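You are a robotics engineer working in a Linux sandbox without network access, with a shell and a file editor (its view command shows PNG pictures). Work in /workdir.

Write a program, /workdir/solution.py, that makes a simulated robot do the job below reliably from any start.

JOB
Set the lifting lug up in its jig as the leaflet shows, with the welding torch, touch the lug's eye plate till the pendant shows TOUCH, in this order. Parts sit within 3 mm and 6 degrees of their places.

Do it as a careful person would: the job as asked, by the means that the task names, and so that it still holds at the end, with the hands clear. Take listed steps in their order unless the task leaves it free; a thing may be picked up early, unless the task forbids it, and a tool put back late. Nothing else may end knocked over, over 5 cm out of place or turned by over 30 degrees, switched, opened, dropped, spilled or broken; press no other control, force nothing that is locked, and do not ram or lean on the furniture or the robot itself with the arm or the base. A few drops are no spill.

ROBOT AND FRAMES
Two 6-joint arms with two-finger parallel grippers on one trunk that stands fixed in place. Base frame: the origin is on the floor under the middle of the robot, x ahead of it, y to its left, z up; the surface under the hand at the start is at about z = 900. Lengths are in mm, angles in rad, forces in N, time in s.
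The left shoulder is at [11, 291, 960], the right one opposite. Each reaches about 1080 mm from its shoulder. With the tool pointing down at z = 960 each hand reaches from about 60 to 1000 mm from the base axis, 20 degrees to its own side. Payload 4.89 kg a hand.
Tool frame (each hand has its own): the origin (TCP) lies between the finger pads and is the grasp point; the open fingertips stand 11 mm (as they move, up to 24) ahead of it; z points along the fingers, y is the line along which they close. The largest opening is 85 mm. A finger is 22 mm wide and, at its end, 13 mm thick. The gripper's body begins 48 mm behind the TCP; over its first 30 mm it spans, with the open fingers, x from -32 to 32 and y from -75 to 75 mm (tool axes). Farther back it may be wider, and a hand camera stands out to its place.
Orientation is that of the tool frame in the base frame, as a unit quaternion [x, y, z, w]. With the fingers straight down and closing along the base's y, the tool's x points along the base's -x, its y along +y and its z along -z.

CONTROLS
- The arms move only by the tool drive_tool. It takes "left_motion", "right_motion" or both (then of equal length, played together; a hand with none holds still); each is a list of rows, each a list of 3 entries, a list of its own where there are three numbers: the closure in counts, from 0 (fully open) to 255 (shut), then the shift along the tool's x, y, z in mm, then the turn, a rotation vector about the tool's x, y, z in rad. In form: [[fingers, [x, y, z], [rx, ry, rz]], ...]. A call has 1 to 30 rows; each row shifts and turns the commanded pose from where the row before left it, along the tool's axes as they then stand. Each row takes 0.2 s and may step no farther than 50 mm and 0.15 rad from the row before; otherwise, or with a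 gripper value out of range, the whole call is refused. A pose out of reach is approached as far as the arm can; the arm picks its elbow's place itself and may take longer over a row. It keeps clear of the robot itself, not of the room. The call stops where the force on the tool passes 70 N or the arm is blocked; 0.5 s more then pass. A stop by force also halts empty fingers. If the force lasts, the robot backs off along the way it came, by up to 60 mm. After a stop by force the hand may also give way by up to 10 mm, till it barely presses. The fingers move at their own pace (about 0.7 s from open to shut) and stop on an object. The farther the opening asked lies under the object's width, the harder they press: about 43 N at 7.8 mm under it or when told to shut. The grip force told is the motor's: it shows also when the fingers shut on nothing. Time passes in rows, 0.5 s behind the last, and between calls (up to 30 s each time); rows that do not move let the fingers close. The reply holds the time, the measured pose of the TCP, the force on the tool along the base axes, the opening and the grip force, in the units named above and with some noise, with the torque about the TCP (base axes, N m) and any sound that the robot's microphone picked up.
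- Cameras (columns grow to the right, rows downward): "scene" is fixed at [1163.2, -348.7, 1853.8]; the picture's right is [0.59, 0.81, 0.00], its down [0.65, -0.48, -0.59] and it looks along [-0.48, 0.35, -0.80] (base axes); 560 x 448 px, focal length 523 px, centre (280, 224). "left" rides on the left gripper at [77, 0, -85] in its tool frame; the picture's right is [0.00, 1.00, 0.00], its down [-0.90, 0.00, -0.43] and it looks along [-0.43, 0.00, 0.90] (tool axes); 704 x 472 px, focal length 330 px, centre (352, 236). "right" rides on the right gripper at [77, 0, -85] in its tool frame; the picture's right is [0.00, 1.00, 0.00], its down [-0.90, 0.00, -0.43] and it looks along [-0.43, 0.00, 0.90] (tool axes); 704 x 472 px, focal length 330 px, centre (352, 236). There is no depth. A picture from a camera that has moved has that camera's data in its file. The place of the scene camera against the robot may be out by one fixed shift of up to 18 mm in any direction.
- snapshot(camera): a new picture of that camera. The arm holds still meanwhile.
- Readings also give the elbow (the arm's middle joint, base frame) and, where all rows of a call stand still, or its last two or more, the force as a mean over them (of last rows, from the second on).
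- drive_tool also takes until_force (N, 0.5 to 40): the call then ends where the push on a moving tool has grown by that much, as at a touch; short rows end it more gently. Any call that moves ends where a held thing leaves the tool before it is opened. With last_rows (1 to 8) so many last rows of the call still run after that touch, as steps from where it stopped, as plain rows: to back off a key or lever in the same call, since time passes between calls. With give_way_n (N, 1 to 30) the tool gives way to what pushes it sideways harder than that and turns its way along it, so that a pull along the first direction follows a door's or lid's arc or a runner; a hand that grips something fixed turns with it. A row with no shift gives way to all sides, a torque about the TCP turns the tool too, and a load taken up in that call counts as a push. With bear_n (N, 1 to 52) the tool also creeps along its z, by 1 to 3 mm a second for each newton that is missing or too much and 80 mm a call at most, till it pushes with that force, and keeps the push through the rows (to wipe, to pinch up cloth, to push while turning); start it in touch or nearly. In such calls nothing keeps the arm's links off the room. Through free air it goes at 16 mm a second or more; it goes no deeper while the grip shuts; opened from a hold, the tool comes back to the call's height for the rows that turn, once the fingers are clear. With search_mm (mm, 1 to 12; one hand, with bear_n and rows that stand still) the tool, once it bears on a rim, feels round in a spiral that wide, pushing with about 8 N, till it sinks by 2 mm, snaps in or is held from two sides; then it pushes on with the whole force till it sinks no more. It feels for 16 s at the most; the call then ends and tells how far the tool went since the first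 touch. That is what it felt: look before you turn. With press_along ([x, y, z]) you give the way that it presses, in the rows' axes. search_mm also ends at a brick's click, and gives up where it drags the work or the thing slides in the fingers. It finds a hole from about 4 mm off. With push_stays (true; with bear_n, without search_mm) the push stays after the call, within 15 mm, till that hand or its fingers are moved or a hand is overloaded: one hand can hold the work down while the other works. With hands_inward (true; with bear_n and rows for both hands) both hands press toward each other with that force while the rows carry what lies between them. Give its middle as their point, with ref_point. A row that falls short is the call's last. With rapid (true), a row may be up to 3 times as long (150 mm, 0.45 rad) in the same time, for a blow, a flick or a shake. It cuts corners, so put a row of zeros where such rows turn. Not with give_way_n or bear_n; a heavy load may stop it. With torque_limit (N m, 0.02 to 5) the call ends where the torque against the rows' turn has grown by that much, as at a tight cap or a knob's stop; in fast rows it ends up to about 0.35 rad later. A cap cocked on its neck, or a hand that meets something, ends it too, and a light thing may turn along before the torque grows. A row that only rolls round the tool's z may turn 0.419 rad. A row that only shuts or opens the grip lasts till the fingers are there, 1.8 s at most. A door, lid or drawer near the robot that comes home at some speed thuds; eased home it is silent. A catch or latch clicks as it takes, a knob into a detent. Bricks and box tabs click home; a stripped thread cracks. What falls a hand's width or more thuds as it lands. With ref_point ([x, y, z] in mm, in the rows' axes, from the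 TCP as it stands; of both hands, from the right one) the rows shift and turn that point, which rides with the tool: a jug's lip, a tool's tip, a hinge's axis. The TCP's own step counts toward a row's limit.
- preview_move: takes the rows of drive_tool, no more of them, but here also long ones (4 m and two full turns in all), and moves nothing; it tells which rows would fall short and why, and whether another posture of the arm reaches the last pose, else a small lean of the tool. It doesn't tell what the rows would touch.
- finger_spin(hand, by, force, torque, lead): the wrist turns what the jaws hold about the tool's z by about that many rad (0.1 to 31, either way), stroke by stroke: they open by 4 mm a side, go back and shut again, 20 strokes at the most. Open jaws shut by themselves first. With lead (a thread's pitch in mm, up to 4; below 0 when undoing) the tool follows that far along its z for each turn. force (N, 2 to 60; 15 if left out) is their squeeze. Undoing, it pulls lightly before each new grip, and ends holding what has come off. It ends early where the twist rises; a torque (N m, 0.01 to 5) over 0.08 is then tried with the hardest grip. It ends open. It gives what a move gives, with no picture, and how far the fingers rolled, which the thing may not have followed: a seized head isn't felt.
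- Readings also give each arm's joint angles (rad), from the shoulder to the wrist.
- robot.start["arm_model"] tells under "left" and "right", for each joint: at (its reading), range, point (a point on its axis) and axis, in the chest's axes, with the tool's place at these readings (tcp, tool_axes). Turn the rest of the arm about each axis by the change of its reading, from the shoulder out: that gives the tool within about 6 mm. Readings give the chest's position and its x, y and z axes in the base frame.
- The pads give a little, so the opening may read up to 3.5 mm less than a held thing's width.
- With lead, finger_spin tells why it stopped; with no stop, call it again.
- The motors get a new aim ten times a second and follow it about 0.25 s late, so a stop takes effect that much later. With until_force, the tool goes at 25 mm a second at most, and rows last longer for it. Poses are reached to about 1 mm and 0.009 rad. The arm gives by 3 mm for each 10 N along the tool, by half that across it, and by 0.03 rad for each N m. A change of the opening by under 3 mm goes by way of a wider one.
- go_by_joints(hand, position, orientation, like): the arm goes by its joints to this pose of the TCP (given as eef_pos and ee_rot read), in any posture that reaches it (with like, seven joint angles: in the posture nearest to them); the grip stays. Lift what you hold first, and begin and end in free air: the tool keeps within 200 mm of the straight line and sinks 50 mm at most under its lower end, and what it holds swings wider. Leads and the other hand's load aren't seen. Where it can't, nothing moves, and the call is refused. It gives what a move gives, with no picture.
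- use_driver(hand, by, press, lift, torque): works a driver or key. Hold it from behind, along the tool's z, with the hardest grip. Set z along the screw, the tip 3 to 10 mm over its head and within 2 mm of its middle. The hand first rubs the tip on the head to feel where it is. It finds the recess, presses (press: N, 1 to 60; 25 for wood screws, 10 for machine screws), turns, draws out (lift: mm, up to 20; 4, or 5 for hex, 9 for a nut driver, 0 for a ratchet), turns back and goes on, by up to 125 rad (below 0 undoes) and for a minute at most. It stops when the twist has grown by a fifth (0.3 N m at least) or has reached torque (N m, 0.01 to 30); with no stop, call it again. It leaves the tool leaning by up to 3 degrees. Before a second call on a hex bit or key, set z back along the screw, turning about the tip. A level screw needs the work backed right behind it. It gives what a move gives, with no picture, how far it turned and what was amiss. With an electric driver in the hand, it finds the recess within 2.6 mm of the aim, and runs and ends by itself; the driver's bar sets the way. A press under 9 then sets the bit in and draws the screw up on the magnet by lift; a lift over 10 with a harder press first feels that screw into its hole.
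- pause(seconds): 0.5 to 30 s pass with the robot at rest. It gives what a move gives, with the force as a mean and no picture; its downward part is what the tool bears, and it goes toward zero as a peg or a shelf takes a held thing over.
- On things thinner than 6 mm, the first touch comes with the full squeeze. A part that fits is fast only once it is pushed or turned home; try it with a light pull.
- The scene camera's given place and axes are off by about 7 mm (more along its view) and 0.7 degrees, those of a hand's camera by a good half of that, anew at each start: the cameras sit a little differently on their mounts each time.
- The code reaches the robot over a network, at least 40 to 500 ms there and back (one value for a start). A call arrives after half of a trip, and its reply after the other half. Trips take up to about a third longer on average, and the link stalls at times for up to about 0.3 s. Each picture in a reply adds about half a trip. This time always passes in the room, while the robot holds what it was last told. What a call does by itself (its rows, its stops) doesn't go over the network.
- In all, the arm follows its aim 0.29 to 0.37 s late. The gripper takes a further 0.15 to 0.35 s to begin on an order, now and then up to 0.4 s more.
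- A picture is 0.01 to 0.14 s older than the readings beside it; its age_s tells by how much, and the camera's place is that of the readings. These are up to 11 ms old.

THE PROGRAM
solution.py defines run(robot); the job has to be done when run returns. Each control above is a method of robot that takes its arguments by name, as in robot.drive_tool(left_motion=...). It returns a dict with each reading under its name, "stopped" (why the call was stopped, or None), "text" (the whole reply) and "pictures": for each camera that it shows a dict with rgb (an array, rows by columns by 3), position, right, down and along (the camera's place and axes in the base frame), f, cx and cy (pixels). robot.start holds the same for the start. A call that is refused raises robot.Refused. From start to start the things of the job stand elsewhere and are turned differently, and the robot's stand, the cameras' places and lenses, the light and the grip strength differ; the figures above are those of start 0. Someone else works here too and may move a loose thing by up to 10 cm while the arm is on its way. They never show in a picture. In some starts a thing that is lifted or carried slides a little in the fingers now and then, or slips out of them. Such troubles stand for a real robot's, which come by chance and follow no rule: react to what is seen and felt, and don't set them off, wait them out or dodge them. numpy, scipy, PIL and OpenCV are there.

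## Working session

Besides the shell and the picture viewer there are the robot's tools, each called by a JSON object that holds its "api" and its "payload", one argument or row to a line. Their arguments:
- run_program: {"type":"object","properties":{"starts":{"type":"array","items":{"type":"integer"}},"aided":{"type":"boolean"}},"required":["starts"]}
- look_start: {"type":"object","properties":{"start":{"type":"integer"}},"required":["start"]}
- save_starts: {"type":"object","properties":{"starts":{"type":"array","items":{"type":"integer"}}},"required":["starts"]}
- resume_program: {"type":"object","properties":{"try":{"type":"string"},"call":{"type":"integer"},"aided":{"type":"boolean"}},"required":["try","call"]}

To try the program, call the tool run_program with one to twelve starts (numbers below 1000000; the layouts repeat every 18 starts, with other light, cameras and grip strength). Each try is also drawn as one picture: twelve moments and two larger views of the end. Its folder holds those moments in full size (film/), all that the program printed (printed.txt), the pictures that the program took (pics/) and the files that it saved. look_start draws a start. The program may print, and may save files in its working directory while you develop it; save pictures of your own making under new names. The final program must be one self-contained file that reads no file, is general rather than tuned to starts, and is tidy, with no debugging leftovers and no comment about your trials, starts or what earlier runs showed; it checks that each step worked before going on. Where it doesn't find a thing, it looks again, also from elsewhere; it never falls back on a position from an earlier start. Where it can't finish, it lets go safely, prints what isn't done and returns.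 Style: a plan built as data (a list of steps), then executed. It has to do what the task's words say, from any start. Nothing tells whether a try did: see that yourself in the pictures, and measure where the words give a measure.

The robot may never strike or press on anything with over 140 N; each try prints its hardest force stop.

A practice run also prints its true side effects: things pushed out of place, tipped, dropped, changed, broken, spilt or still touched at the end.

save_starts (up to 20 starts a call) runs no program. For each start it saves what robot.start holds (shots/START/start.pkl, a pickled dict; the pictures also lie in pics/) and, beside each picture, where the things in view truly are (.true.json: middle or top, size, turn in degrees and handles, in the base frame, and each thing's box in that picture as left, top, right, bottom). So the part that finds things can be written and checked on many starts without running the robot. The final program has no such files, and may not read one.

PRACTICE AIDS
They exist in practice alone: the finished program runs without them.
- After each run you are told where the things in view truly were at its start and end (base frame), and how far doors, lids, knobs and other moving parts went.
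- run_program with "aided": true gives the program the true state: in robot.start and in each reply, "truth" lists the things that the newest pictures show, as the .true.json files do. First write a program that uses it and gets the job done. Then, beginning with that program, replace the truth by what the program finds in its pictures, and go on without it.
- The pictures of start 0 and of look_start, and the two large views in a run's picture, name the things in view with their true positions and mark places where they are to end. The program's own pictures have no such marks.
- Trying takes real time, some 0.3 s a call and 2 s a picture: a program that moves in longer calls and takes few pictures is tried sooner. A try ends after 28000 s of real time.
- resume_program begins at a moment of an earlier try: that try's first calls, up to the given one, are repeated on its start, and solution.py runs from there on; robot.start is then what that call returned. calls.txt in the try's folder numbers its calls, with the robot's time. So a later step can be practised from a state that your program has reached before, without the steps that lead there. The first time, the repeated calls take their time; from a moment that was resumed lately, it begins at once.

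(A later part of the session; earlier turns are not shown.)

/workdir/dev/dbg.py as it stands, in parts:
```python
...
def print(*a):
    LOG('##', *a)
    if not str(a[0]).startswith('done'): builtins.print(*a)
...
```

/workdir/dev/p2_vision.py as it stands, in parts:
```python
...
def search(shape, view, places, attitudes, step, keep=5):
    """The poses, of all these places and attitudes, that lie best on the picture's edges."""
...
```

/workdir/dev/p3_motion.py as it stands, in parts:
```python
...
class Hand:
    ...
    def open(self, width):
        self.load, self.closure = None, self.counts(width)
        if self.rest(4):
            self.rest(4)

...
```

```bash
cd /workdir; cat > /tmp/g.py <<'E'
import re,glob
for f in sorted(glob.glob('runs/02[4-9]*/log.txt')+glob.glob('runs/03[02]*/log.txt')):
    out=[]
    for l in open(f):
        m=re.search(r'shut: w(\S+)',l)
        if m:
            w=float(m[1]); out.append('-' if w<2 else 'g' if w<5.5 else 'e' if w<8 else 'n' if 15<w<20 else 'G' if w<26.5 else 'p' if w<30 else 'h' if w<40 else 'E' if w<54 else 'P')
        if 'slipped out' in l: out.append('!')
        if 'staged drop' in l: out.append('s')
    if len(out)>1: print(f[5:-8].replace('_start',':'),''.join(out),end=' | ')
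E
python3 /tmp/g.py; echo; for s in 215 221 222; do echo "== $s"; awk '/## torch back/{p=1} p' runs/032_start$s/log.txt | grep -v "^ look\|settle" | head -14 | cut -c1-200; done
```

```text
024:3 Peggp | 024:40 Pegg | 024:41 Peggp | 025:3 Peggppp | 025:38 Peggppp | 025:42 Peggp | 025:43 Peg!g | 026:3 Peggpn | 026:42 Pe! | 026:43 Pe! | 028:3 hn | 029:1008 Peggp | 029:1009 Peggp | 029:1010 Peggp | 029:1012 Peggp | 029:1013 Peggp | 029:1017 Peggp | 029:1018 Peggp | 029:1020 Peggp | 029:1021 Peggp | 029:50 Peggpnh | 029:60 Pegg! | 029:61 Peggp | 030:1100 Pes- | 030:1101 PegshGG!GhGGG!G!GGGggpsp | 030:1102 PesEegG | 030:1103 PsPeggsgg | 030:1104 PesegsGg | 030:1105 Pegsggpsp | 030:1106 -Pes- | 030:1107 PsPeggs--g | 032:212 Peggpnhn | 032:213 Peggppnh | 032:214 Peggpnh-n | 032:215 Pegg!ggppnhn | 032:216 P!Pegg!g!g!G!-GGgpnhGn | 032:217 Peg!gg!g!ggpnhn | 032:218 Pegg! | 032:219 Peggpnhn | 032:220 Peg!gggpnhn | 032:221 Peggpnhn | 032:222 Peggpnh- | 032:223 Peg!g!hGGggppnhn | 
== 215
## torch back call 309 t886.5 cpu226
  best TORCH v[74, 75, 76] 0.72 d[ 0.2 -0.  -2.2 -1.3 -3.3 -0.9] -> [ 701.8  148.5 1046.8] y30.3 t26.5
  measure_torch: left tip [ 463.5   97.1 1088.5] hold [ 20.2  -0.4   9.8  -0.6 -30.   -0.2] F[11.4  2.8 -8.7] M[ 3.4 -3.3  2.9]
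 c321 t922.2 r [ 555.2   83.3 1102.5] y-167.9 t36.9 F[-0.6  0.  -0.8] w60.5 {'until_force': 5}  
  shut: w18.5 F[ 2.1  1.2 -0.5]
## trouble (put the torch back): there is no place for the left hand to wait
## torch back call 324 t931.3 cpu270
 c327 t975.0 r [887.2  71.8 936.5] y-142.3 t30.7 F[-1.4  0.4 -2.1] w16.7 {'until_force': 8} stopped in row 13 (right hand): the force on the tool changed by as much as was asked; the commanded pose no
## trouble (put the torch back): there is no free way for the left arm
## torch back call 329 t979.4 cpu271
## trouble (put the torch back): there is no free way for the left arm
## torch back call 329 t979.4 cpu273
## trouble (put the torch back): there is no free way for the left arm
## torch back call 329 t979.4 cpu274
== 221
## torch back call 240 t601.3 cpu140
  best TORCH v[58, 59, 60] 0.68 d[-0.   0.9 -3.9 -1.9 -7.5 -0. ] -> [ 746.3   98.5 1039.2] y33.8 t26.9
  measure_torch: left tip [ 510.3   30.1 1067.9] hold [ 19.    1.4  13.3  -0.6 -34.9  -0.7] F[ 9.5  2.4 -8.2] M[ 2.6 -0.8  1.2]
 c252 t634.1 r [ 602.4   23.  1087.9] y-163.5 t40.2 F[-0.3  0.9 -0.3] w60.3 {'until_force': 5}  
  shut: w18.1 F[ 1.4  1.5 -0.4]
## trouble (put the torch back): there is no place for the left hand to wait
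## torch back call 255 t642.2 cpu164
 c258 t671.1 r [933.3  24.1 944. ] y-141.3 t30.1 F[-3.7 -0.9 -1.9] w15.4 {'until_force': 8} stopped in row 7 (right hand): the force on the tool changed by as much as was asked; the commanded pose now
## trouble (put the torch back): there is no free way for the left arm
## torch back call 260 t675.1 cpu165
## trouble (put the torch back): there is no free way for the left arm
## torch back call 260 t675.1 cpu165
## trouble (put the torch back): there is no free way for the left arm
## torch back call 260 t675.1 cpu165
== 222
## torch back call 240 t639.1 cpu169
  best TORCH v[58, 59, 60] 0.72 d[ 0.8  0.  -0.4 -1.6 -1.2 -1. ] -> [ 703.5  198.6 1048.1] y28.6 t28.1
  measure_torch: left tip [ 464.9  154.2 1095.9] hold [ 18.7   0.5   7.6  -0.8 -21.1  -0.5] F[12.5  1.6 -3.1] M[ 3.5 -4.3  0.6]
 c253 t670.2 r [ 529.   166.7 1162.7] y-169.8 t36.8 F[-0.1  0.  -0.5] w60.3 {'until_force': 5}  
  shut: w0.0 F[0.4 0.6 0.3]
## trouble (put the torch back): the right hand did not catch hold
## torch back call 256 t676.4 cpu176
## trouble (put the torch back): there is no free way for the right arm
## torch back call 256 t676.4 cpu176
## trouble (put the torch back): there is no free way for the right arm
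## torch back call 256 t676.4 cpu176
## trouble (put the torch back): there is no free way for the right arm
## torch back call 256 t676.4 cpu177
## trouble (put the torch back): there is no free way for the right arm
```

```bash
cd /workdir; ls; ls dev; wc -l dev/p*.py; ls runs | tail -20
```

```text
dev
pics
runs
shots
solution.py
start0
arm.py
build.sh
cal0.py
cal1.py
dbg.py
drops.py
ds.py
ed.py
exp_handover.py
holds.py
lib0.py
lib1.py
lost0.py
lost1.py
lost2.py
lost3.py
lost4.py
meas.py
mk.sh
mock.py
mont.py
p1_geo.py
p2_vision.py
p3_motion.py
p4_cell.py
p5_steps.py
p6_torch.py
p7_plan.py
plan_t.py
plan_t2.py
plan_t3.py
resume.sh
rv.py
vt.py
x18.npy
x5.npy
x6.npy
x_drops.py
x_slip.py
  246 dev/p1_geo.py
  360 dev/p2_vision.py
  235 dev/p3_motion.py
  291 dev/p4_cell.py
  358 dev/p5_steps.py
  231 dev/p6_torch.py
   36 dev/p7_plan.py
   14 dev/plan_t.py
   36 dev/plan_t2.py
   28 dev/plan_t3.py
 1835 total
031_start204
031_start205
031_start206
031_start207
031_start208
031_start209
031_start210
031_start211
032_start212
032_start213
032_start214
032_start215
032_start216
032_start217
032_start218
032_start219
032_start220
032_start221
032_start222
032_start223
```

```bash
cd /workdir; cat dev/p3_motion.py
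```

```text
# ---------------------------------------------------------------- moving

SHUT = 255
LENS = pose(77, 0, -85)
STEEPEST = 58


class Dropped(Failed):
    """The held thing has left the fingers."""


def pointing(point, yaw, lean=0.0, roll=0.0):
    """A tool pose with the fingers down, leaning toward the yaw's direction and rolled about it."""
    return pose(*point, yaw) @ pose(roll=-roll) @ pose(pitch=180 - lean)


def watching(point, distance, yaw, tilt):
    """The tool pose from which its camera sees the point above the fingers."""
    return pointing(point, yaw, tilt - 13) @ pose(pitch=-13) @ pose(z=-distance) @ pose(pitch=13) @ inv(LENS)


def back(T, distance):
    return T @ pose(z=-distance)


def slant(T):
    """The tool's angle from pointing straight down."""
    return np.degrees(np.arccos(np.clip(-T[2, 2], -1, 1)))


def righted(T, limit=0):
    """The tool pose turned toward pointing down, till it slants by this angle at most."""
    turn = unit(np.cross(T[:3, 2], -UP)) * np.radians(max(0, slant(T) - limit))
    return placed(twist(np.r_[0, 0, 0, turn]) @ T, T[:3, 3])


class Hand:
    """One arm with its gripper and camera."""

    def __init__(self, cell, side):
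        self.cell, self.side = cell, side
        self.mirror = np.array([1.0, 1.0 if side == "right" else -1.0, 1.0])
        self.closure = self.counts(self.width)
        self.load = None
        self.mount, self.sightings = np.zeros(6), []

    def reading(self, name):
        return self.cell.readings[f"{self.side}_{name}"]

    @property
    def pose(self):
        return twist(np.r_[self.reading("eef_pos"), Rotation.from_quat(self.reading("ee_rot")).as_rotvec()])

    @property
    def width(self):
        return self.reading("width")

    @property
    def force(self):
        return np.array(self.reading("contact_force"))

    @property
    def other(self):
        return self.cell.left if self is self.cell.right else self.cell.right

    @property
    def held(self):
        """Where the held thing is."""
        return self.pose @ self.load.pose

    def holding(self, T):
        """The tool pose that puts the held thing at T."""
        return T @ inv(self.load.pose)

    def note_hold(self, T):
        self.load = self.load._replace(pose=inv(self.pose) @ T)

    @staticmethod
    def counts(width):
        return int(np.clip(round(3 * (85 - width)), 0, SHUT))

    def posture(self, T):
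        """For a tool pose: balls (middle, radius) that fill the arm, its stretch and its wrist's angle."""
        x, y, z = (T[:3, :3] * self.mirror[:, None] * self.mirror).T
        base, wrist = np.array([60.0, -420.0, 960.0]), T[:3, 3] * self.mirror - 242 * z
        swing = heading(wrist - base) - np.degrees(np.arcsin(min(1, 134 / norm((wrist - base)[:2]))))
        out, side = pose(yaw=swing)[:3, :2].T
        link = unit(np.cross(z, side))
        forearm = wrist - 100 * link - 134 * side
        stretch = norm(forearm - base)
        rise = np.arctan2((forearm - base)[2], (forearm - base) @ out) + np.arccos(
            np.clip((stretch ** 2 + 425 ** 2 - 392 ** 2) / (850 * stretch), -1, 1))
        elbow = base + 425 * (np.cos(rise) * out + np.sin(rise) * UP)
        links = [(base + 138 * side, elbow + 138 * side, 58), (elbow, elbow + 150 * side, 62), (elbow, forearm, 46),
                 (forearm - 10 * side, forearm + 134 * side, 46), (wrist - 120 * link, wrist, 46),
                 (wrist - 25 * z, wrist + 110 * z, 44)]
        balls = np.vstack([np.c_[np.linspace(a, b, int(norm(b - a) / 30) + 2) * self.mirror,
                                 np.full(int(norm(b - a) / 30) + 2, r)] for a, b, r in links])
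        return balls, stretch, self.mirror[1] * np.degrees(np.arctan2(-link @ y, -link @ x))

    def reaches(self, T):
        _, stretch, angle = self.posture(T)
        return 220 < stretch < 803 and abs(angle) < 171 and slant(T) < STEEPEST

    def bulk(self, T):
        hand = np.array([[80, 0, -99, 30], [-44, 0, -108, 28], [0, 55, -50, 24], [0, -55, -50, 24],
                         [0, 55, -80, 24], [0, -55, -80, 24], [0, 0, -75, 38], [0, 0, -10, 28]], float)
        return np.vstack([self.posture(T)[0], np.c_[put(T, hand[:, :3]), hand[:, 3]]])

    def gap(self, T, obstacles, width=None, load=None, enough=30.0):
        """The room between the arm at this pose, with what it holds, and the obstacles."""
        bodies = [(gripper(round(self.width if width is None else width)), T), (CAMERA_BODY, T)]
        if load:
            bodies.append((load.shape, T @ load.pose))
        balls = self.posture(T)[0]
        arm = [(shape.distance(put(inv(P), balls[:, :3])) - balls[:, 3]).min() for shape, P in obstacles]
        return clearance(bodies, obstacles, min([enough, *arm]))

    def gap_to_other(self, T, other_at=None):
        a, b = self.bulk(T), self.other.bulk(self.other.pose if other_at is None else other_at)
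        return (norm(a[:, None, :3] - b[:, :3], axis=2) - a[:, 3:] - b[:, 3]).min()

    def leeway(self, T):
        """The room at this pose from the things on the bench, the other arm and what that holds."""
        carried = [(self.other.load.shape, self.other.held)] if self.other.load else []
        return min(self.gap(T, self.cell.things() + carried, load=self.load), self.gap_to_other(T) - 15)

    def line(self, A, B, step, turn):
        """Poses along a straight line; the tool turns the way that keeps the wrist in its range."""
        angles = np.unwrap([self.posture(between(A, B, s))[2] for s in np.linspace(0, 1, 7)], period=360)
        extra = 360 * round((angles[-1] - self.posture(B)[2]) / 360)
        at = lambda s: between(A, B, s) @ pose(yaw=extra * s)
        angle = max(apart(at(s), at(s + 0.1))[1] for s in np.arange(10) / 10) * 10
        n = int(max(apart(A, B)[0] / step, angle / turn)) + 1
        return [at(s) for s in np.linspace(0, 1, n + 1)]

    def drive(self, steps, **options):
        """Plays these shifts and turns; tells whether something stopped them."""
        rows = [[self.closure, v[:3].tolist(), v[3:].tolist()] for v in steps]
        for first in range(0, len(rows), 30):
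            reply = self.cell.call("drive_tool", **{self.side + "_motion": rows[first:first + 30]}, **options)
            if self.load and self.width < self.load.width - 3.5:
                self.cell.lost_at = put(self.held, self.load.shape.middle)
                self.open(self.load.width + 10)
                raise Dropped("the thing slipped out of the fingers")
            if reply["stopped"]:
                return True
        return False

    def rest(self, rows=3, **options):
        return self.drive(np.zeros((rows, 6)), **options)

    def press(self, direction, force, rows=10):
        """Pushes gently this way while giving way to all sides."""
        self.rest(rows, bear_n=force, give_way_n=1.5, press_along=(direction @ self.pose[:3, :3]).tolist())

    def hemmed_in(self, direction):
        """Whether the held thing, eased off what it stands on, meets something when moved a little this way."""
        eased = shifted(self.pose, 1.5 * UP)
        self.move(eased)
        met = self.move(shifted(eased, 3 * direction), step=0.5, until_force=2.5)
        self.move(eased)
        return met

    def move(self, *way, step=45.0, turn=7.5, **options):
        """Goes through these poses in straight lines; tells whether something stopped it."""
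        poses = [self.pose]
        for T in way:
            poses += self.line(poses[-1], T, step, turn)[1:]
        steps = [untwist(inv(a) @ b) for a, b in zip(poses, poses[1:])]
        return self.drive(steps + [np.zeros(6)] * 2, **options)

    def go(self, *way, **options):
        """Moves through free air."""
        if self.move(*way, **options) or apart(self.pose, way[-1])[0] > 20:
            raise Failed(f"the {self.side} arm did not get where it was sent")

    def settle(self, T, within=0.7):
        for _ in range(4):
            distance, angle = apart(self.pose, T)
            if distance < within and angle < 0.7 * within:
                break
            self.move(between(self.pose, T, 0.8))

    def route(self, T):
        """A free way to T, or None."""
        A = self.pose
        needed = min(15, self.leeway(A) - 1, self.leeway(T) - 1)
        raised = lambda P, z: shifted(P, UP * max(0, z - P[2, 3]))
        aside = self.mirror * [400, -250, 1250]
        ways = [[raised(A, z), raised(T, z), T] for z in (0, 1050, 1110, 1200, 1300)]
        for z in (1110, 1250):
            up, over = raised(A, z), raised(T, z)
            ways += [[up, righted(up), righted(over), over, T], [up, raised(back(T, 70), z), back(T, 70), T],
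                     [up, placed(righted(A), aside), placed(righted(T), aside), over, T]]
        for way in ways:
            poses = (P for a, b in zip([A, *way], way) for P in self.line(a, b, 20, 10)[1:])
            if all(self.posture(P)[1] < 808 and slant(P) < STEEPEST + 5 and self.leeway(P) > needed for P in poses):
                return way
        return None

    def travel(self, T):
        way = self.route(T)
        if not way:
            raise Failed(f"there is no free way for the {self.side} arm")
        self.go(*way, step=30 if self.load else 45)

    def open(self, width):
        self.load, self.closure = None, self.counts(width)
        if self.rest(4):
            self.rest(4)

    def shut(self):
        self.closure = SHUT
        self.rest(5)

    def grip(self, load):
        """Shuts on a thing; opens again and backs off if it is not between the fingers."""
        opening = self.width
        self.shut()
        if abs(self.width - load.width) > 3:
            self.open(opening)
            self.go(back(self.pose, 50))
            raise Failed(f"the {self.side} hand did not catch hold")
        self.load = load._replace(width=self.width)

    def look(self):
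        picture = self.cell.call("snapshot", camera=self.side)["pictures"][self.side]
        hands = [(gripper(round(h.width)), h.pose) for h in (self.cell.right, self.cell.left)]
        view = View(picture, self.mount, hands)
        if len(self.sightings) < 12 and not self.load:
            self.sightings.append((view, bench_holes(view)))
        return view
```

```bash
cd /workdir; cat dev/p6_torch.py dev/p7_plan.py dev/dbg.py
```

```text
# ---------------------------------------------------------------- steps: the torch

# The handle lies beyond both arms' reach in places, so the right hand lifts the torch by its neck and gives
# the handle to the left. The lift follows the pull of the cable: it is given in the frame of the torch where
# it lies, as places of the neck's bend with a roll, and the tail keeps pointing at CABLE.
BEND = np.array([-163.0, 9.5, 0.0])
CABLE = np.array([195.0, -55.0, -27.0])
LIFT = [((-194, 56, 43), 0), ((-224, 120, 113), 0), ((-250, 206, 173), 5), ((-256, 329, 193), 10)]
NECK_GRASP = Grasp(back(pointing(BEND, -35, 30), finger_reach(17) - 11), 17.5, 40, 0)
HANDLE_GRASPS = [Grasp(back(pointing((20, 0, 0), 0, lean), 5), 36, 85, 0) for lean in (-15, -10, -5, 0, 10, 20)]
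GENTLY = dict(step=12, turn=3)


def lifted(home):
    """The torch's poses on its way from where it lies to where it is handed over."""
    way = []
    for point, roll in LIFT:
        tail = unit(CABLE - point)
        way.append(home @ pose(*point, heading(tail), -np.degrees(np.arcsin(tail[2])), -roll) @ pose(*-BEND))
    return way


def measure_torch(hand, views):
    """Finds how the torch sits in this hand."""
    guesses = hunt(TORCH, hand.held, views, hand.pose @ pose(z=10), (4, 1.5, 4, 7, 8, 3))
    T, score = best_fit(TORCH, [hand.held, *guesses], views, (15, 15, 15, 10, 6, 6), hand.cell.things())
    if score < 0.5:
        raise Failed("the torch was not seen in the hand")
    hand.note_hold(T)


def wait_for_torch(cell, way):
    """Brings the left hand to a place over the hand-over that is out of the right arm's way."""
    left, handle = cell.left, way[-1][:3, 3]
    spots = [pointing(handle + (x, y, z), heading(way[-1][:3, 0]), lean)
             for z, y, x, lean in itertools.product((230, 190), (70, 110, 150), (50, 0, -50), (0, 15, 30))]
    for W in spots:
        if (left.reaches(W) and left.leeway(W) > 20 and left.route(W)
                and min(left.gap_to_other(W, T @ NECK_GRASP.pose) for T in way) > 30):
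            left.closure = 0
            left.travel(W)
            left.look()
            calibrate(left.sightings, cell.grid)
            return
    raise Failed("there is no place for the left hand to wait")


def take_torch(cell):
    """Lifts the torch by its neck and passes its handle to the left hand."""
    right, left = cell.right, cell.left
    if not right.load:
        left.travel(PARKED)
        cell.locate("pendant")
        cell.locate("torch")
        if cell.torch_home is None:
            cell.torch_home = cell.poses["torch"]
        way = lifted(cell.torch_home)
        wait_for_torch(cell, way)
        pick(cell, "torch", NECK_GRASP)
        right.go(*(T @ NECK_GRASP.pose for T in way), **GENTLY)
    views = [left.look(), right.look()]
    measure_torch(right, views)
    for g in HANDLE_GRASPS:
        over = lambda: back(right.held @ g.pose, 50)
        if left.reaches(right.held @ g.pose) and left.reaches(over()):
            break
    else:
        raise Failed("the left hand does not reach the handle")
    left.go(over(), step=25)
    measure_torch(right, [*views, left.look()])
    if left.move(right.held @ g.pose, step=5, turn=2, until_force=6):
        left.go(over())
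        raise Failed("something is in the way at the handle")
    cell.handover = right.held
    left.grip(Load(TORCH, inv(left.pose) @ right.held, g.width, "torch"))
    right.open(60)
    right.go(back(right.pose, 70), step=20)
    measure_torch(left, [right.look(), left.look()])


def choose_touch(cell, poses):
    """The torch's pose with the wire on the eye plate, close to one of these poses; and the plate's normal there."""
    left, eye, best = cell.left, cell.poses["eye plate"], (-0.4, None, None)
    lug = [(SHAPES[name], cell.poses[name]) for name in ("jig", *PARTS) if name in cell.poses]
    spokes = prism(circle(1.0, n=9, end=180), 1, 0)
    spots = [(22 * s, s) for s in spokes] + [(18 * s + 3 * n, n) for s in spokes for n in prism([(0, 0)], 1, -1, 1)]
    for P, (point, normal) in itertools.product(poses, spots):
        T = shifted(P, put(eye, point + 48 * UP) - put(P, WIRE_TIP))
        normal, tool = eye[:3, :3] @ normal, left.holding(T)
        if (T[:3, :3] @ (WIRE_TIP - BEND)) @ normal < 0 and left.reaches(shifted(tool, 15 * (normal + UP))):
            cost = apart(poses[0], T)[1] / 100 + apart(P, shifted(T, 15 * normal))[0] / 300
            room = clearance([(TORCH, shifted(T, by)) for by in (0, 15 * normal, 15 * normal + 20 * UP)], lug, 5) / 5
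            if room - cost > best[0]:
                room = min(room, left.gap(tool, cell.things(), enough=22) / 22)
                best = max(best, (room - cost if room > 0 else -1, T, normal), key=lambda b: b[0])
    if best[1] is None:
        raise Failed("there is no room to bring the torch to the eye plate")
    return best[1:]


def shows_touch(cell, view):
    """Looks for the word on the pendant's display, seen straight on at four pixels to a mm."""
    x, y = np.meshgrid(np.arange(-42, 42, 0.25), np.arange(20, -20, -0.25))
    display = sample(view.soft[..., 1], view.project(put(cell.poses["pendant"], np.dstack([x, y, 67 + 0 * x]))))
    word = cv2.putText(np.zeros((90, 320), np.uint8), "TOUCH", (10, 70), cv2.FONT_HERSHEY_SIMPLEX, 2.4, 1, 7)
    left, top, width, height = cv2.boundingRect(word)
    word = cv2.resize(-np.float32(word[top:top + height, left:left + width]), (193, 38), interpolation=cv2.INTER_AREA)
    word = cv2.GaussianBlur(word, (0, 0), 2)
    return max(cv2.matchTemplate(display, w, cv2.TM_CCOEFF_NORMED).max() for w in (word, word[::-1, ::-1])) > 0.62


def stand_aside(cell):
    cell.right.closure = 0
    cell.right.travel(watching(cell.lug[:3, 3] - [0, 230, 0], 400, 60, 15))


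def hover_torch(cell, T):
    """Brings the torch to this pose and measures where it really is, since the cable turns it in the fingers."""
    left = cell.left
    stand_aside(cell)
    tool = left.holding(T)
    left.go(placed(tool, np.r_[tool[:2, 3], max(tool[2, 3], left.pose[2, 3])]), tool, **GENTLY)
    views = cell.inspect(NOZZLE, left.held, distance=200)
    measure_torch(left, views)
    if not cell.still_there("jig", views, [(TORCH, left.held)]):
        left.go(left.holding(left.held @ pose(pitch=8)), **GENTLY)
        cell.check_lug()
        raise Failed("the jig is no longer where it was")


def aim_torch(cell):
    """Brings the wire before the eye plate; gives the point to touch and the plate's normal there."""
    top = put(cell.poses["eye plate"], 85 * UP)
    level = [pose(*top, heading(cell.handover[:3, 0]) + yaw, roll=-roll) @ pose(*-WIRE_TIP)
             for yaw, roll in itertools.product((-3, -11, 5), (20, 12, 28, 36))]
    T, normal = choose_touch(cell, level)
    hover_torch(cell, shifted(T, 15 * normal) @ pose(pitch=8))
    for _ in range(2):
        hover_torch(cell, shifted(T, 15 * normal))
        T, normal = choose_touch(cell, [cell.left.held])
        if apart(cell.left.held, shifted(T, 15 * normal))[0] < 12:
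            break
    return put(T, WIRE_TIP), normal


def touch_eye_plate(cell):
    """Sets the wire on the eye plate till the pendant shows TOUCH."""
    right, left = cell.right, cell.left
    point, normal = aim_torch(cell)
    cell.inspect(DISPLAY, cell.poses["pendant"], ["pendant"], 200, 1)
    over = lambda height: shifted(left.pose, point + height * normal - put(left.held, WIRE_TIP))
    left.go(over(15), step=4)
    left.settle(over(7))
    for depth in (1, 2.5, 4, 6):
        left.move(over(-depth), step=1, until_force=3)
        left.rest(5)
        if touched := shows_touch(cell, right.look()):
            left.rest(10)
            break
    left.go(over(15), step=4)
    left.go(left.holding(left.held @ pose(pitch=8)), **GENTLY)
    if not touched:
        raise Failed("the pendant did not show TOUCH")


def hand_torch_back(cell):
    right, left = cell.right, cell.left
    stand_aside(cell)
    left.go(left.holding(cell.handover), **GENTLY)
    right.closure = right.counts(60)
    measure_torch(left, [*cell.inspect(NOZZLE, left.held, distance=220), left.look()])
    T = left.held @ NECK_GRASP.pose
    right.travel(back(T, 70))
    right.settle(back(T, 35), 1.2)
    if right.move(T, step=4, until_force=5):
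        right.go(back(T, 70))
        raise Failed("something is in the way at the neck")
    right.grip(Load(TORCH, inv(right.pose) @ left.held, NECK_GRASP.width, "torch"))
    left.open(85)
    left.go(back(left.pose, 55), step=15)


def lay_torch(cell, way):
    """The right hand takes the torch this way and lays it down where it lay."""
    right, home = cell.right, cell.torch_home
    right.go(*(T @ NECK_GRASP.pose for T in [*way, shifted(home, 15 * UP)]), **GENTLY)
    right.move(home @ NECK_GRASP.pose, step=2, until_force=8)
    right.open(NECK_GRASP.opening)
    right.go(back(right.pose, 60), step=15)
    right.closure = 0
    cell.poses["torch"] = home


def put_torch_back(cell):
    """Gives the neck back to the right hand, which lays the torch down; sets it right if it lies askew."""
    way = lifted(cell.torch_home)
    if cell.left.load:
        hand_torch_back(cell)
        wait_for_torch(cell, way)
    if cell.right.load:
        lay_torch(cell, way[::-1])
    cell.left.travel(PARKED)
    for _ in range(3):
        cell.locate("torch")
        if np.less(apart(cell.poses["torch"], cell.torch_home), (30, 20)).all():
            return
        pick(cell, "torch", NECK_GRASP)
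        lay_torch(cell, [shifted(cell.right.held, 30 * UP)])
    raise Failed("the torch does not lie where it lay")


def finish(cell):
    cell.check_lug()
    cell.right.travel(pointing((400, -250, 1250), 0))


def give_up(cell):
    """Puts down whatever is still held, and takes the hands clear."""
    with suppress(Exception):
        if load := cell.left.load or cell.right.load:
            put_torch_back(cell) if load.name == "torch" else set_down(cell, load.name)
    for hand in (cell.right, cell.left):
        with suppress(Exception):
            if hand.load:
                hand.move(shifted(hand.pose, UP * (cell.level - hand.pose[2, 3])), step=3, until_force=8)
                hand.open(hand.width + 20)
                hand.go(back(hand.pose, 40), step=8)
        with suppress(Exception):
            hand.go(shifted(hand.pose, UP * max(0, 1150 - hand.pose[2, 3])), step=20)


# ---------------------------------------------------------------- the plan

# A step is done once its goal is reached: for a part, as long as it is seen to sit in its place.
Step = namedtuple("Step", "goal what action arguments")
PLAN = [
    Step("survey", "find the things on the bench", survey, ()),
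    Step("pad", "set the pad on the dowels", set_part, ("pad",)),
    Step("eye plate", "stand the eye plate in the long slot", set_part, ("eye plate",)),
    Step("inner gusset", "stand a gusset between the eye plate and the post", set_part, ("inner gusset",)),
    Step("outer gusset", "stand a gusset on the other side", set_part, ("outer gusset",)),
    Step("pin", "push the pin through the eye plate and the post", set_pin, ()),
    Step("torch", "take the torch", take_torch, ()),
    Step("touch", "touch the eye plate till the pendant shows TOUCH", touch_eye_plate, ()),
    Step("torch back", "put the torch back", put_torch_back, ()),
    Step("clear", "look the lug over and take the hands clear", finish, ()),
]
TRIES = 6


def run(robot):
    cell, tries = Cell(robot), Counter()
    while left_to_do := [step for step in PLAN if step.goal not in cell.achieved]:
        step = left_to_do[0]
        tries[step.goal] += 1
        if tries[step.goal] > TRIES:
            give_up(cell)
            print("not done:", "; ".join(step.what for step in left_to_do))
            return
        try:
            step.action(cell, *step.arguments)
            cell.reached |= {step.goal} - set(PARTS)
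        except (Failed, robot.Refused) as trouble:
            print(f"trouble ({step.what}): {trouble}")
    print("done")


# ======== debug wrapper (dev only)
import pickle, time, builtins, traceback
np.set_printoptions(precision=1, suppress=True, linewidth=200)
_log = open('log.txt', 'w'); _C = {}
def LOG(*a):
    builtins.print(*a, file=_log, flush=True)
def print(*a):
    LOG('##', *a)
    if not str(a[0]).startswith('done'): builtins.print(*a)
_N = {id(v): k for k, v in globals().copy().items() if isinstance(v, Shape)}
def _d(T): v = untwist(T); return np.r_[v[:3], np.degrees(v[3:])]
def _w(T): return f"{T[:3,3]} y{heading(T[:3,0]):.1f} t{np.degrees(np.arccos(np.clip(abs(T[2,2]),0,1))):.1f}"
_fit, _find, _look, _call = fit, find, Hand.look, Cell.call
_quiet = [0]
def fit(shape, T, views, *a, **k):
    R, s = _fit(shape, T, views, *a, **k)
    if not _quiet[0]: _C['s'] = s
    if not _quiet[0]: LOG(f"  fit {_N.get(id(shape))} v{[v.n for v in views]} {s:.2f} d{_d(inv(T)@R)} -> {_w(R)}")
    return R, s
def find(kind, views, *a, **k):
    _quiet[0] += 1; t = time.time(); r = _find(kind, views, *a, **k); _quiet[0] -= 1
    LOG(f"  find {_N.get(id(kind.shape))} v{[v.n for v in views]} {[round(float(s),2) for _,s in r]} {_w(r[0][0]) if r else ''} {time.time()-t:.1f}s"); return r
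def _lookw(self):
    v = _look(self); c = self.cell; v.n = _C['pic'] = _C.get('pic', 0) + 1; r = _C['reply']
    tr = r.get('truth') or []
    pickle.dump(dict(picture=r['pictures'][self.side], side=self.side, mount=self.mount.copy(), truth=tr, hands=[(h.width, h.pose) for h in (c.right, c.left)],
                     poses=dict(c.poses), load=[h.load and (_N[id(h.load.shape)], h.load.pose) for h in (c.right, c.left)], level=c.level), open(f'v{v.n:03d}.pkl', 'wb'))
    for t in tr:
        if t['name'] in ('lug jig', 'slotted pad', 'eye plate', 'locating pin', 'parts board', 'welding torch', 'torch nozzle', 'leaflet', 'control pendant'):
            s = (t['centre'], t['yaw'], t['tilt'])
            if _C.get(t['name'], s) != s: LOG('   TRUE', t['name'], *s)
            _C[t['name']] = s
    g = sorted((t['centre'], t['yaw'], t['tilt']) for t in tr if t['name'] == 'gusset')
    _C.setdefault('g', []); new = [x for x in g if x not in _C['g']]; _C['g'] += new
    if new: LOG('   TRUE gusset', new)
    LOG(f" look {v.n} {self.side} call {_C['n']}"); return v
Hand.look = _lookw
def _callw(self, control, **a):
    r = _call(self, control, **a); _C['n'] = _C.get('n', 0) + 1; _C['reply'] = r
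    if control != 'snapshot':
        _C['last'] = f"c{_C['n']} t{r.get('time')} {_w(self.right.pose)} w{self.right.width} rows {len(a.get('right_motion', []))}"
        h = self.left if 'left_motion' in a else self.right
        o = {k: v for k, v in a.items() if 'motion' not in k and k != 'press_along'}
        if o or r['stopped'] or r.get('sound'):
            LOG(f" c{_C['n']} t{r.get('time')} {h.side[0]} {_w(h.pose)} F{h.force} w{h.width} {o} {(r['stopped'] or '')[:110]} {r.get('sound') or ''}")
    return r
Cell.call = _callw
def _wrap(owner, name, show):
    f = getattr(owner, name) if owner else globals()[name]
    def g(*a, **k):
        t = time.time(); r = f(*a, **k); s = show(r, *a)
        if s: LOG(f"  {name}: {s}" + (f" ({time.time()-t:.0f}s)" if time.time() - t > 8 else ''))
        return r
    setattr(owner, name, g) if owner else globals().__setitem__(name, g)
_wrap(Hand, 'settle', lambda r, h, T, *a: f"{_d(inv(T)@h.pose)}" if apart(T, h.pose)[0] > 1.0 else '')
_wrap(Hand, 'shut', lambda r, h: f"w{h.width} F{h.force}")
_wrap(None, 'choose_grasp', lambda r, c, n, *a: f"{n} {_d(r.pose@pose(pitch=180))} cost {r.cost:.2f}" if r else 'NONE')
_wrap(None, 'choose_pinch', lambda r, c, n, l, s: f"{n} slot {s} " + (f"w{r.width}/{r.opening} slant {slant(l@r.pose):.0f} {_d(r.pose)} cost {r.cost:.2f}" if r else 'NONE'))
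_wrap(Hand, 'hemmed_in', lambda r, *a: str(r))
_wrap(None, 'feel_in', lambda r, h, s, *a: f"{r} {_d(inv(s)@h.held)}")
_wrap(None, 'choose_spot', lambda r, *a: _w(r))
_wrap(None, 'stand_in_slot', lambda r, c, *a: f"{r} {_w(c.right.held)}")
_wrap(Cell, 'examine', lambda r, c, n, *a: f"{r} {_w(c.poses[n]) if r else ''}")
def _hush(name, show):
    f = globals()[name]
    def g(*a, **k):
        _quiet[0] += 1; t = time.time()
        try: r = f(*a, **k)
        finally: _quiet[0] -= 1
        if not _quiet[0]: LOG(f"  {name}: {show(r, *a)} ({time.time()-t:.0f}s)")
        return r
    globals()[name] = g
_hush('rummage', lambda r, s, a, v, *_: f"v{[x.n for x in v]} " + ' '.join(f"{q:.2f}{put(T,s.middle).round()}" for T, q in r[:4]))
_hush('refine', lambda r, s, T, v, *_: f"v{[x.n for x in v]} {r[1]:.2f} d{_d(inv(T)@r[0])} mid {put(r[0],s.middle)}")
_wrap(None, 'choose_pin_grasp', lambda r, c, n, *a: f"{n:.1f} {_d(r[0].pose@pose(pitch=180))} roll {r[1]}" if r else 'NONE')
_wrap(None, 'push_pin', lambda r, c, e: f"{r} end {e:.1f} gap {pin_gap(c, c.right.held):.1f}")
_wrap(None, 'choose_touch', lambda r, c, *a: f"{Rotation.from_matrix(r[0][:3,:3]).as_euler('ZYX',True)} tip {put(r[0],WIRE_TIP)} n {r[1]*100}")
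_wrap(None, 'measure_torch', lambda r, h, *a: f"{h.side} tip {put(h.held,WIRE_TIP)} hold {_d(h.load.pose@pose(pitch=180))} F{h.force} M{np.array(h.reading('moment'))*10}")
_wrap(None, 'calibrate', lambda r, s, *a: f"{len(s)} mount {_d(twist(s[0][0].mount))} level {r[2,3]:.1f}")
_best = best_fit
def best_fit(shape, guesses, views, *a, **k):
    _quiet[0] += 1; R, s = _best(shape, guesses, views, *a, **k); _quiet[0] -= 1
    if not _quiet[0] and R is not None and (shape is TORCH or s > _C.get('s', 0) or len(guesses) not in (2, 4, 7)): LOG(f"  best {_N.get(id(shape))} v{[v.n for v in views]} {s:.2f} d{_d(inv(guesses[0])@R)} -> {_w(R)}")
    return R, s
_Cinit = Cell.__init__
def _init(self, robot):
    _Cinit(self, robot)
    if 'RESUME' in globals():
        s = pickle.loads(RESUME); _C['n'] = s.pop('n')
        for h, (m, cl, ld) in zip((self.right, self.left), s.pop('hands')):
            h.mount[:] = m; h.closure = cl; h.load = ld and Load(globals()[ld[0]], *ld[1:])
        self.right.sightings = [None] * 12; self.__dict__.update(s)
Cell.__init__ = _init
def _step(st):
    def f(c, *a):
        LOG(f"## {st.goal} call {_C.get('n')} t{c.readings['time']} cpu{time.process_time():.0f}")
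        pickle.dump(dict(poses=c.poses, seated=c.seated, reached=c.reached, grid=c.grid, torch_home=c.torch_home, lost_at=c.lost_at, handover=c.handover, n=_C.get('n'),
            hands=[(h.mount, h.closure, h.load and (_N[id(h.load.shape)], *h.load[1:])) for h in (c.right, c.left)]), open(f"state{_C.get('n', 0):03d}.pkl", 'wb'))
        st.action(c, *a)
    return st._replace(action=f)
PLAN[:] = map(_step, PLAN)
_wrap(None, 'insert', lambda r, c, s, *a: f"{r} {_d(inv(s)@c.right.pose@c.right.load.pose)}")
_run = run
def run(robot):
    t = time.time()
    try: _run(robot)
    except Exception: LOG(traceback.format_exc()); builtins.print(traceback.format_exc()[-600:])
    builtins.print('calls', _C.get('n'), 'pics', _C.get('pic'), 'real', round(time.time() - t), 'cpu', round(time.process_time()))
```

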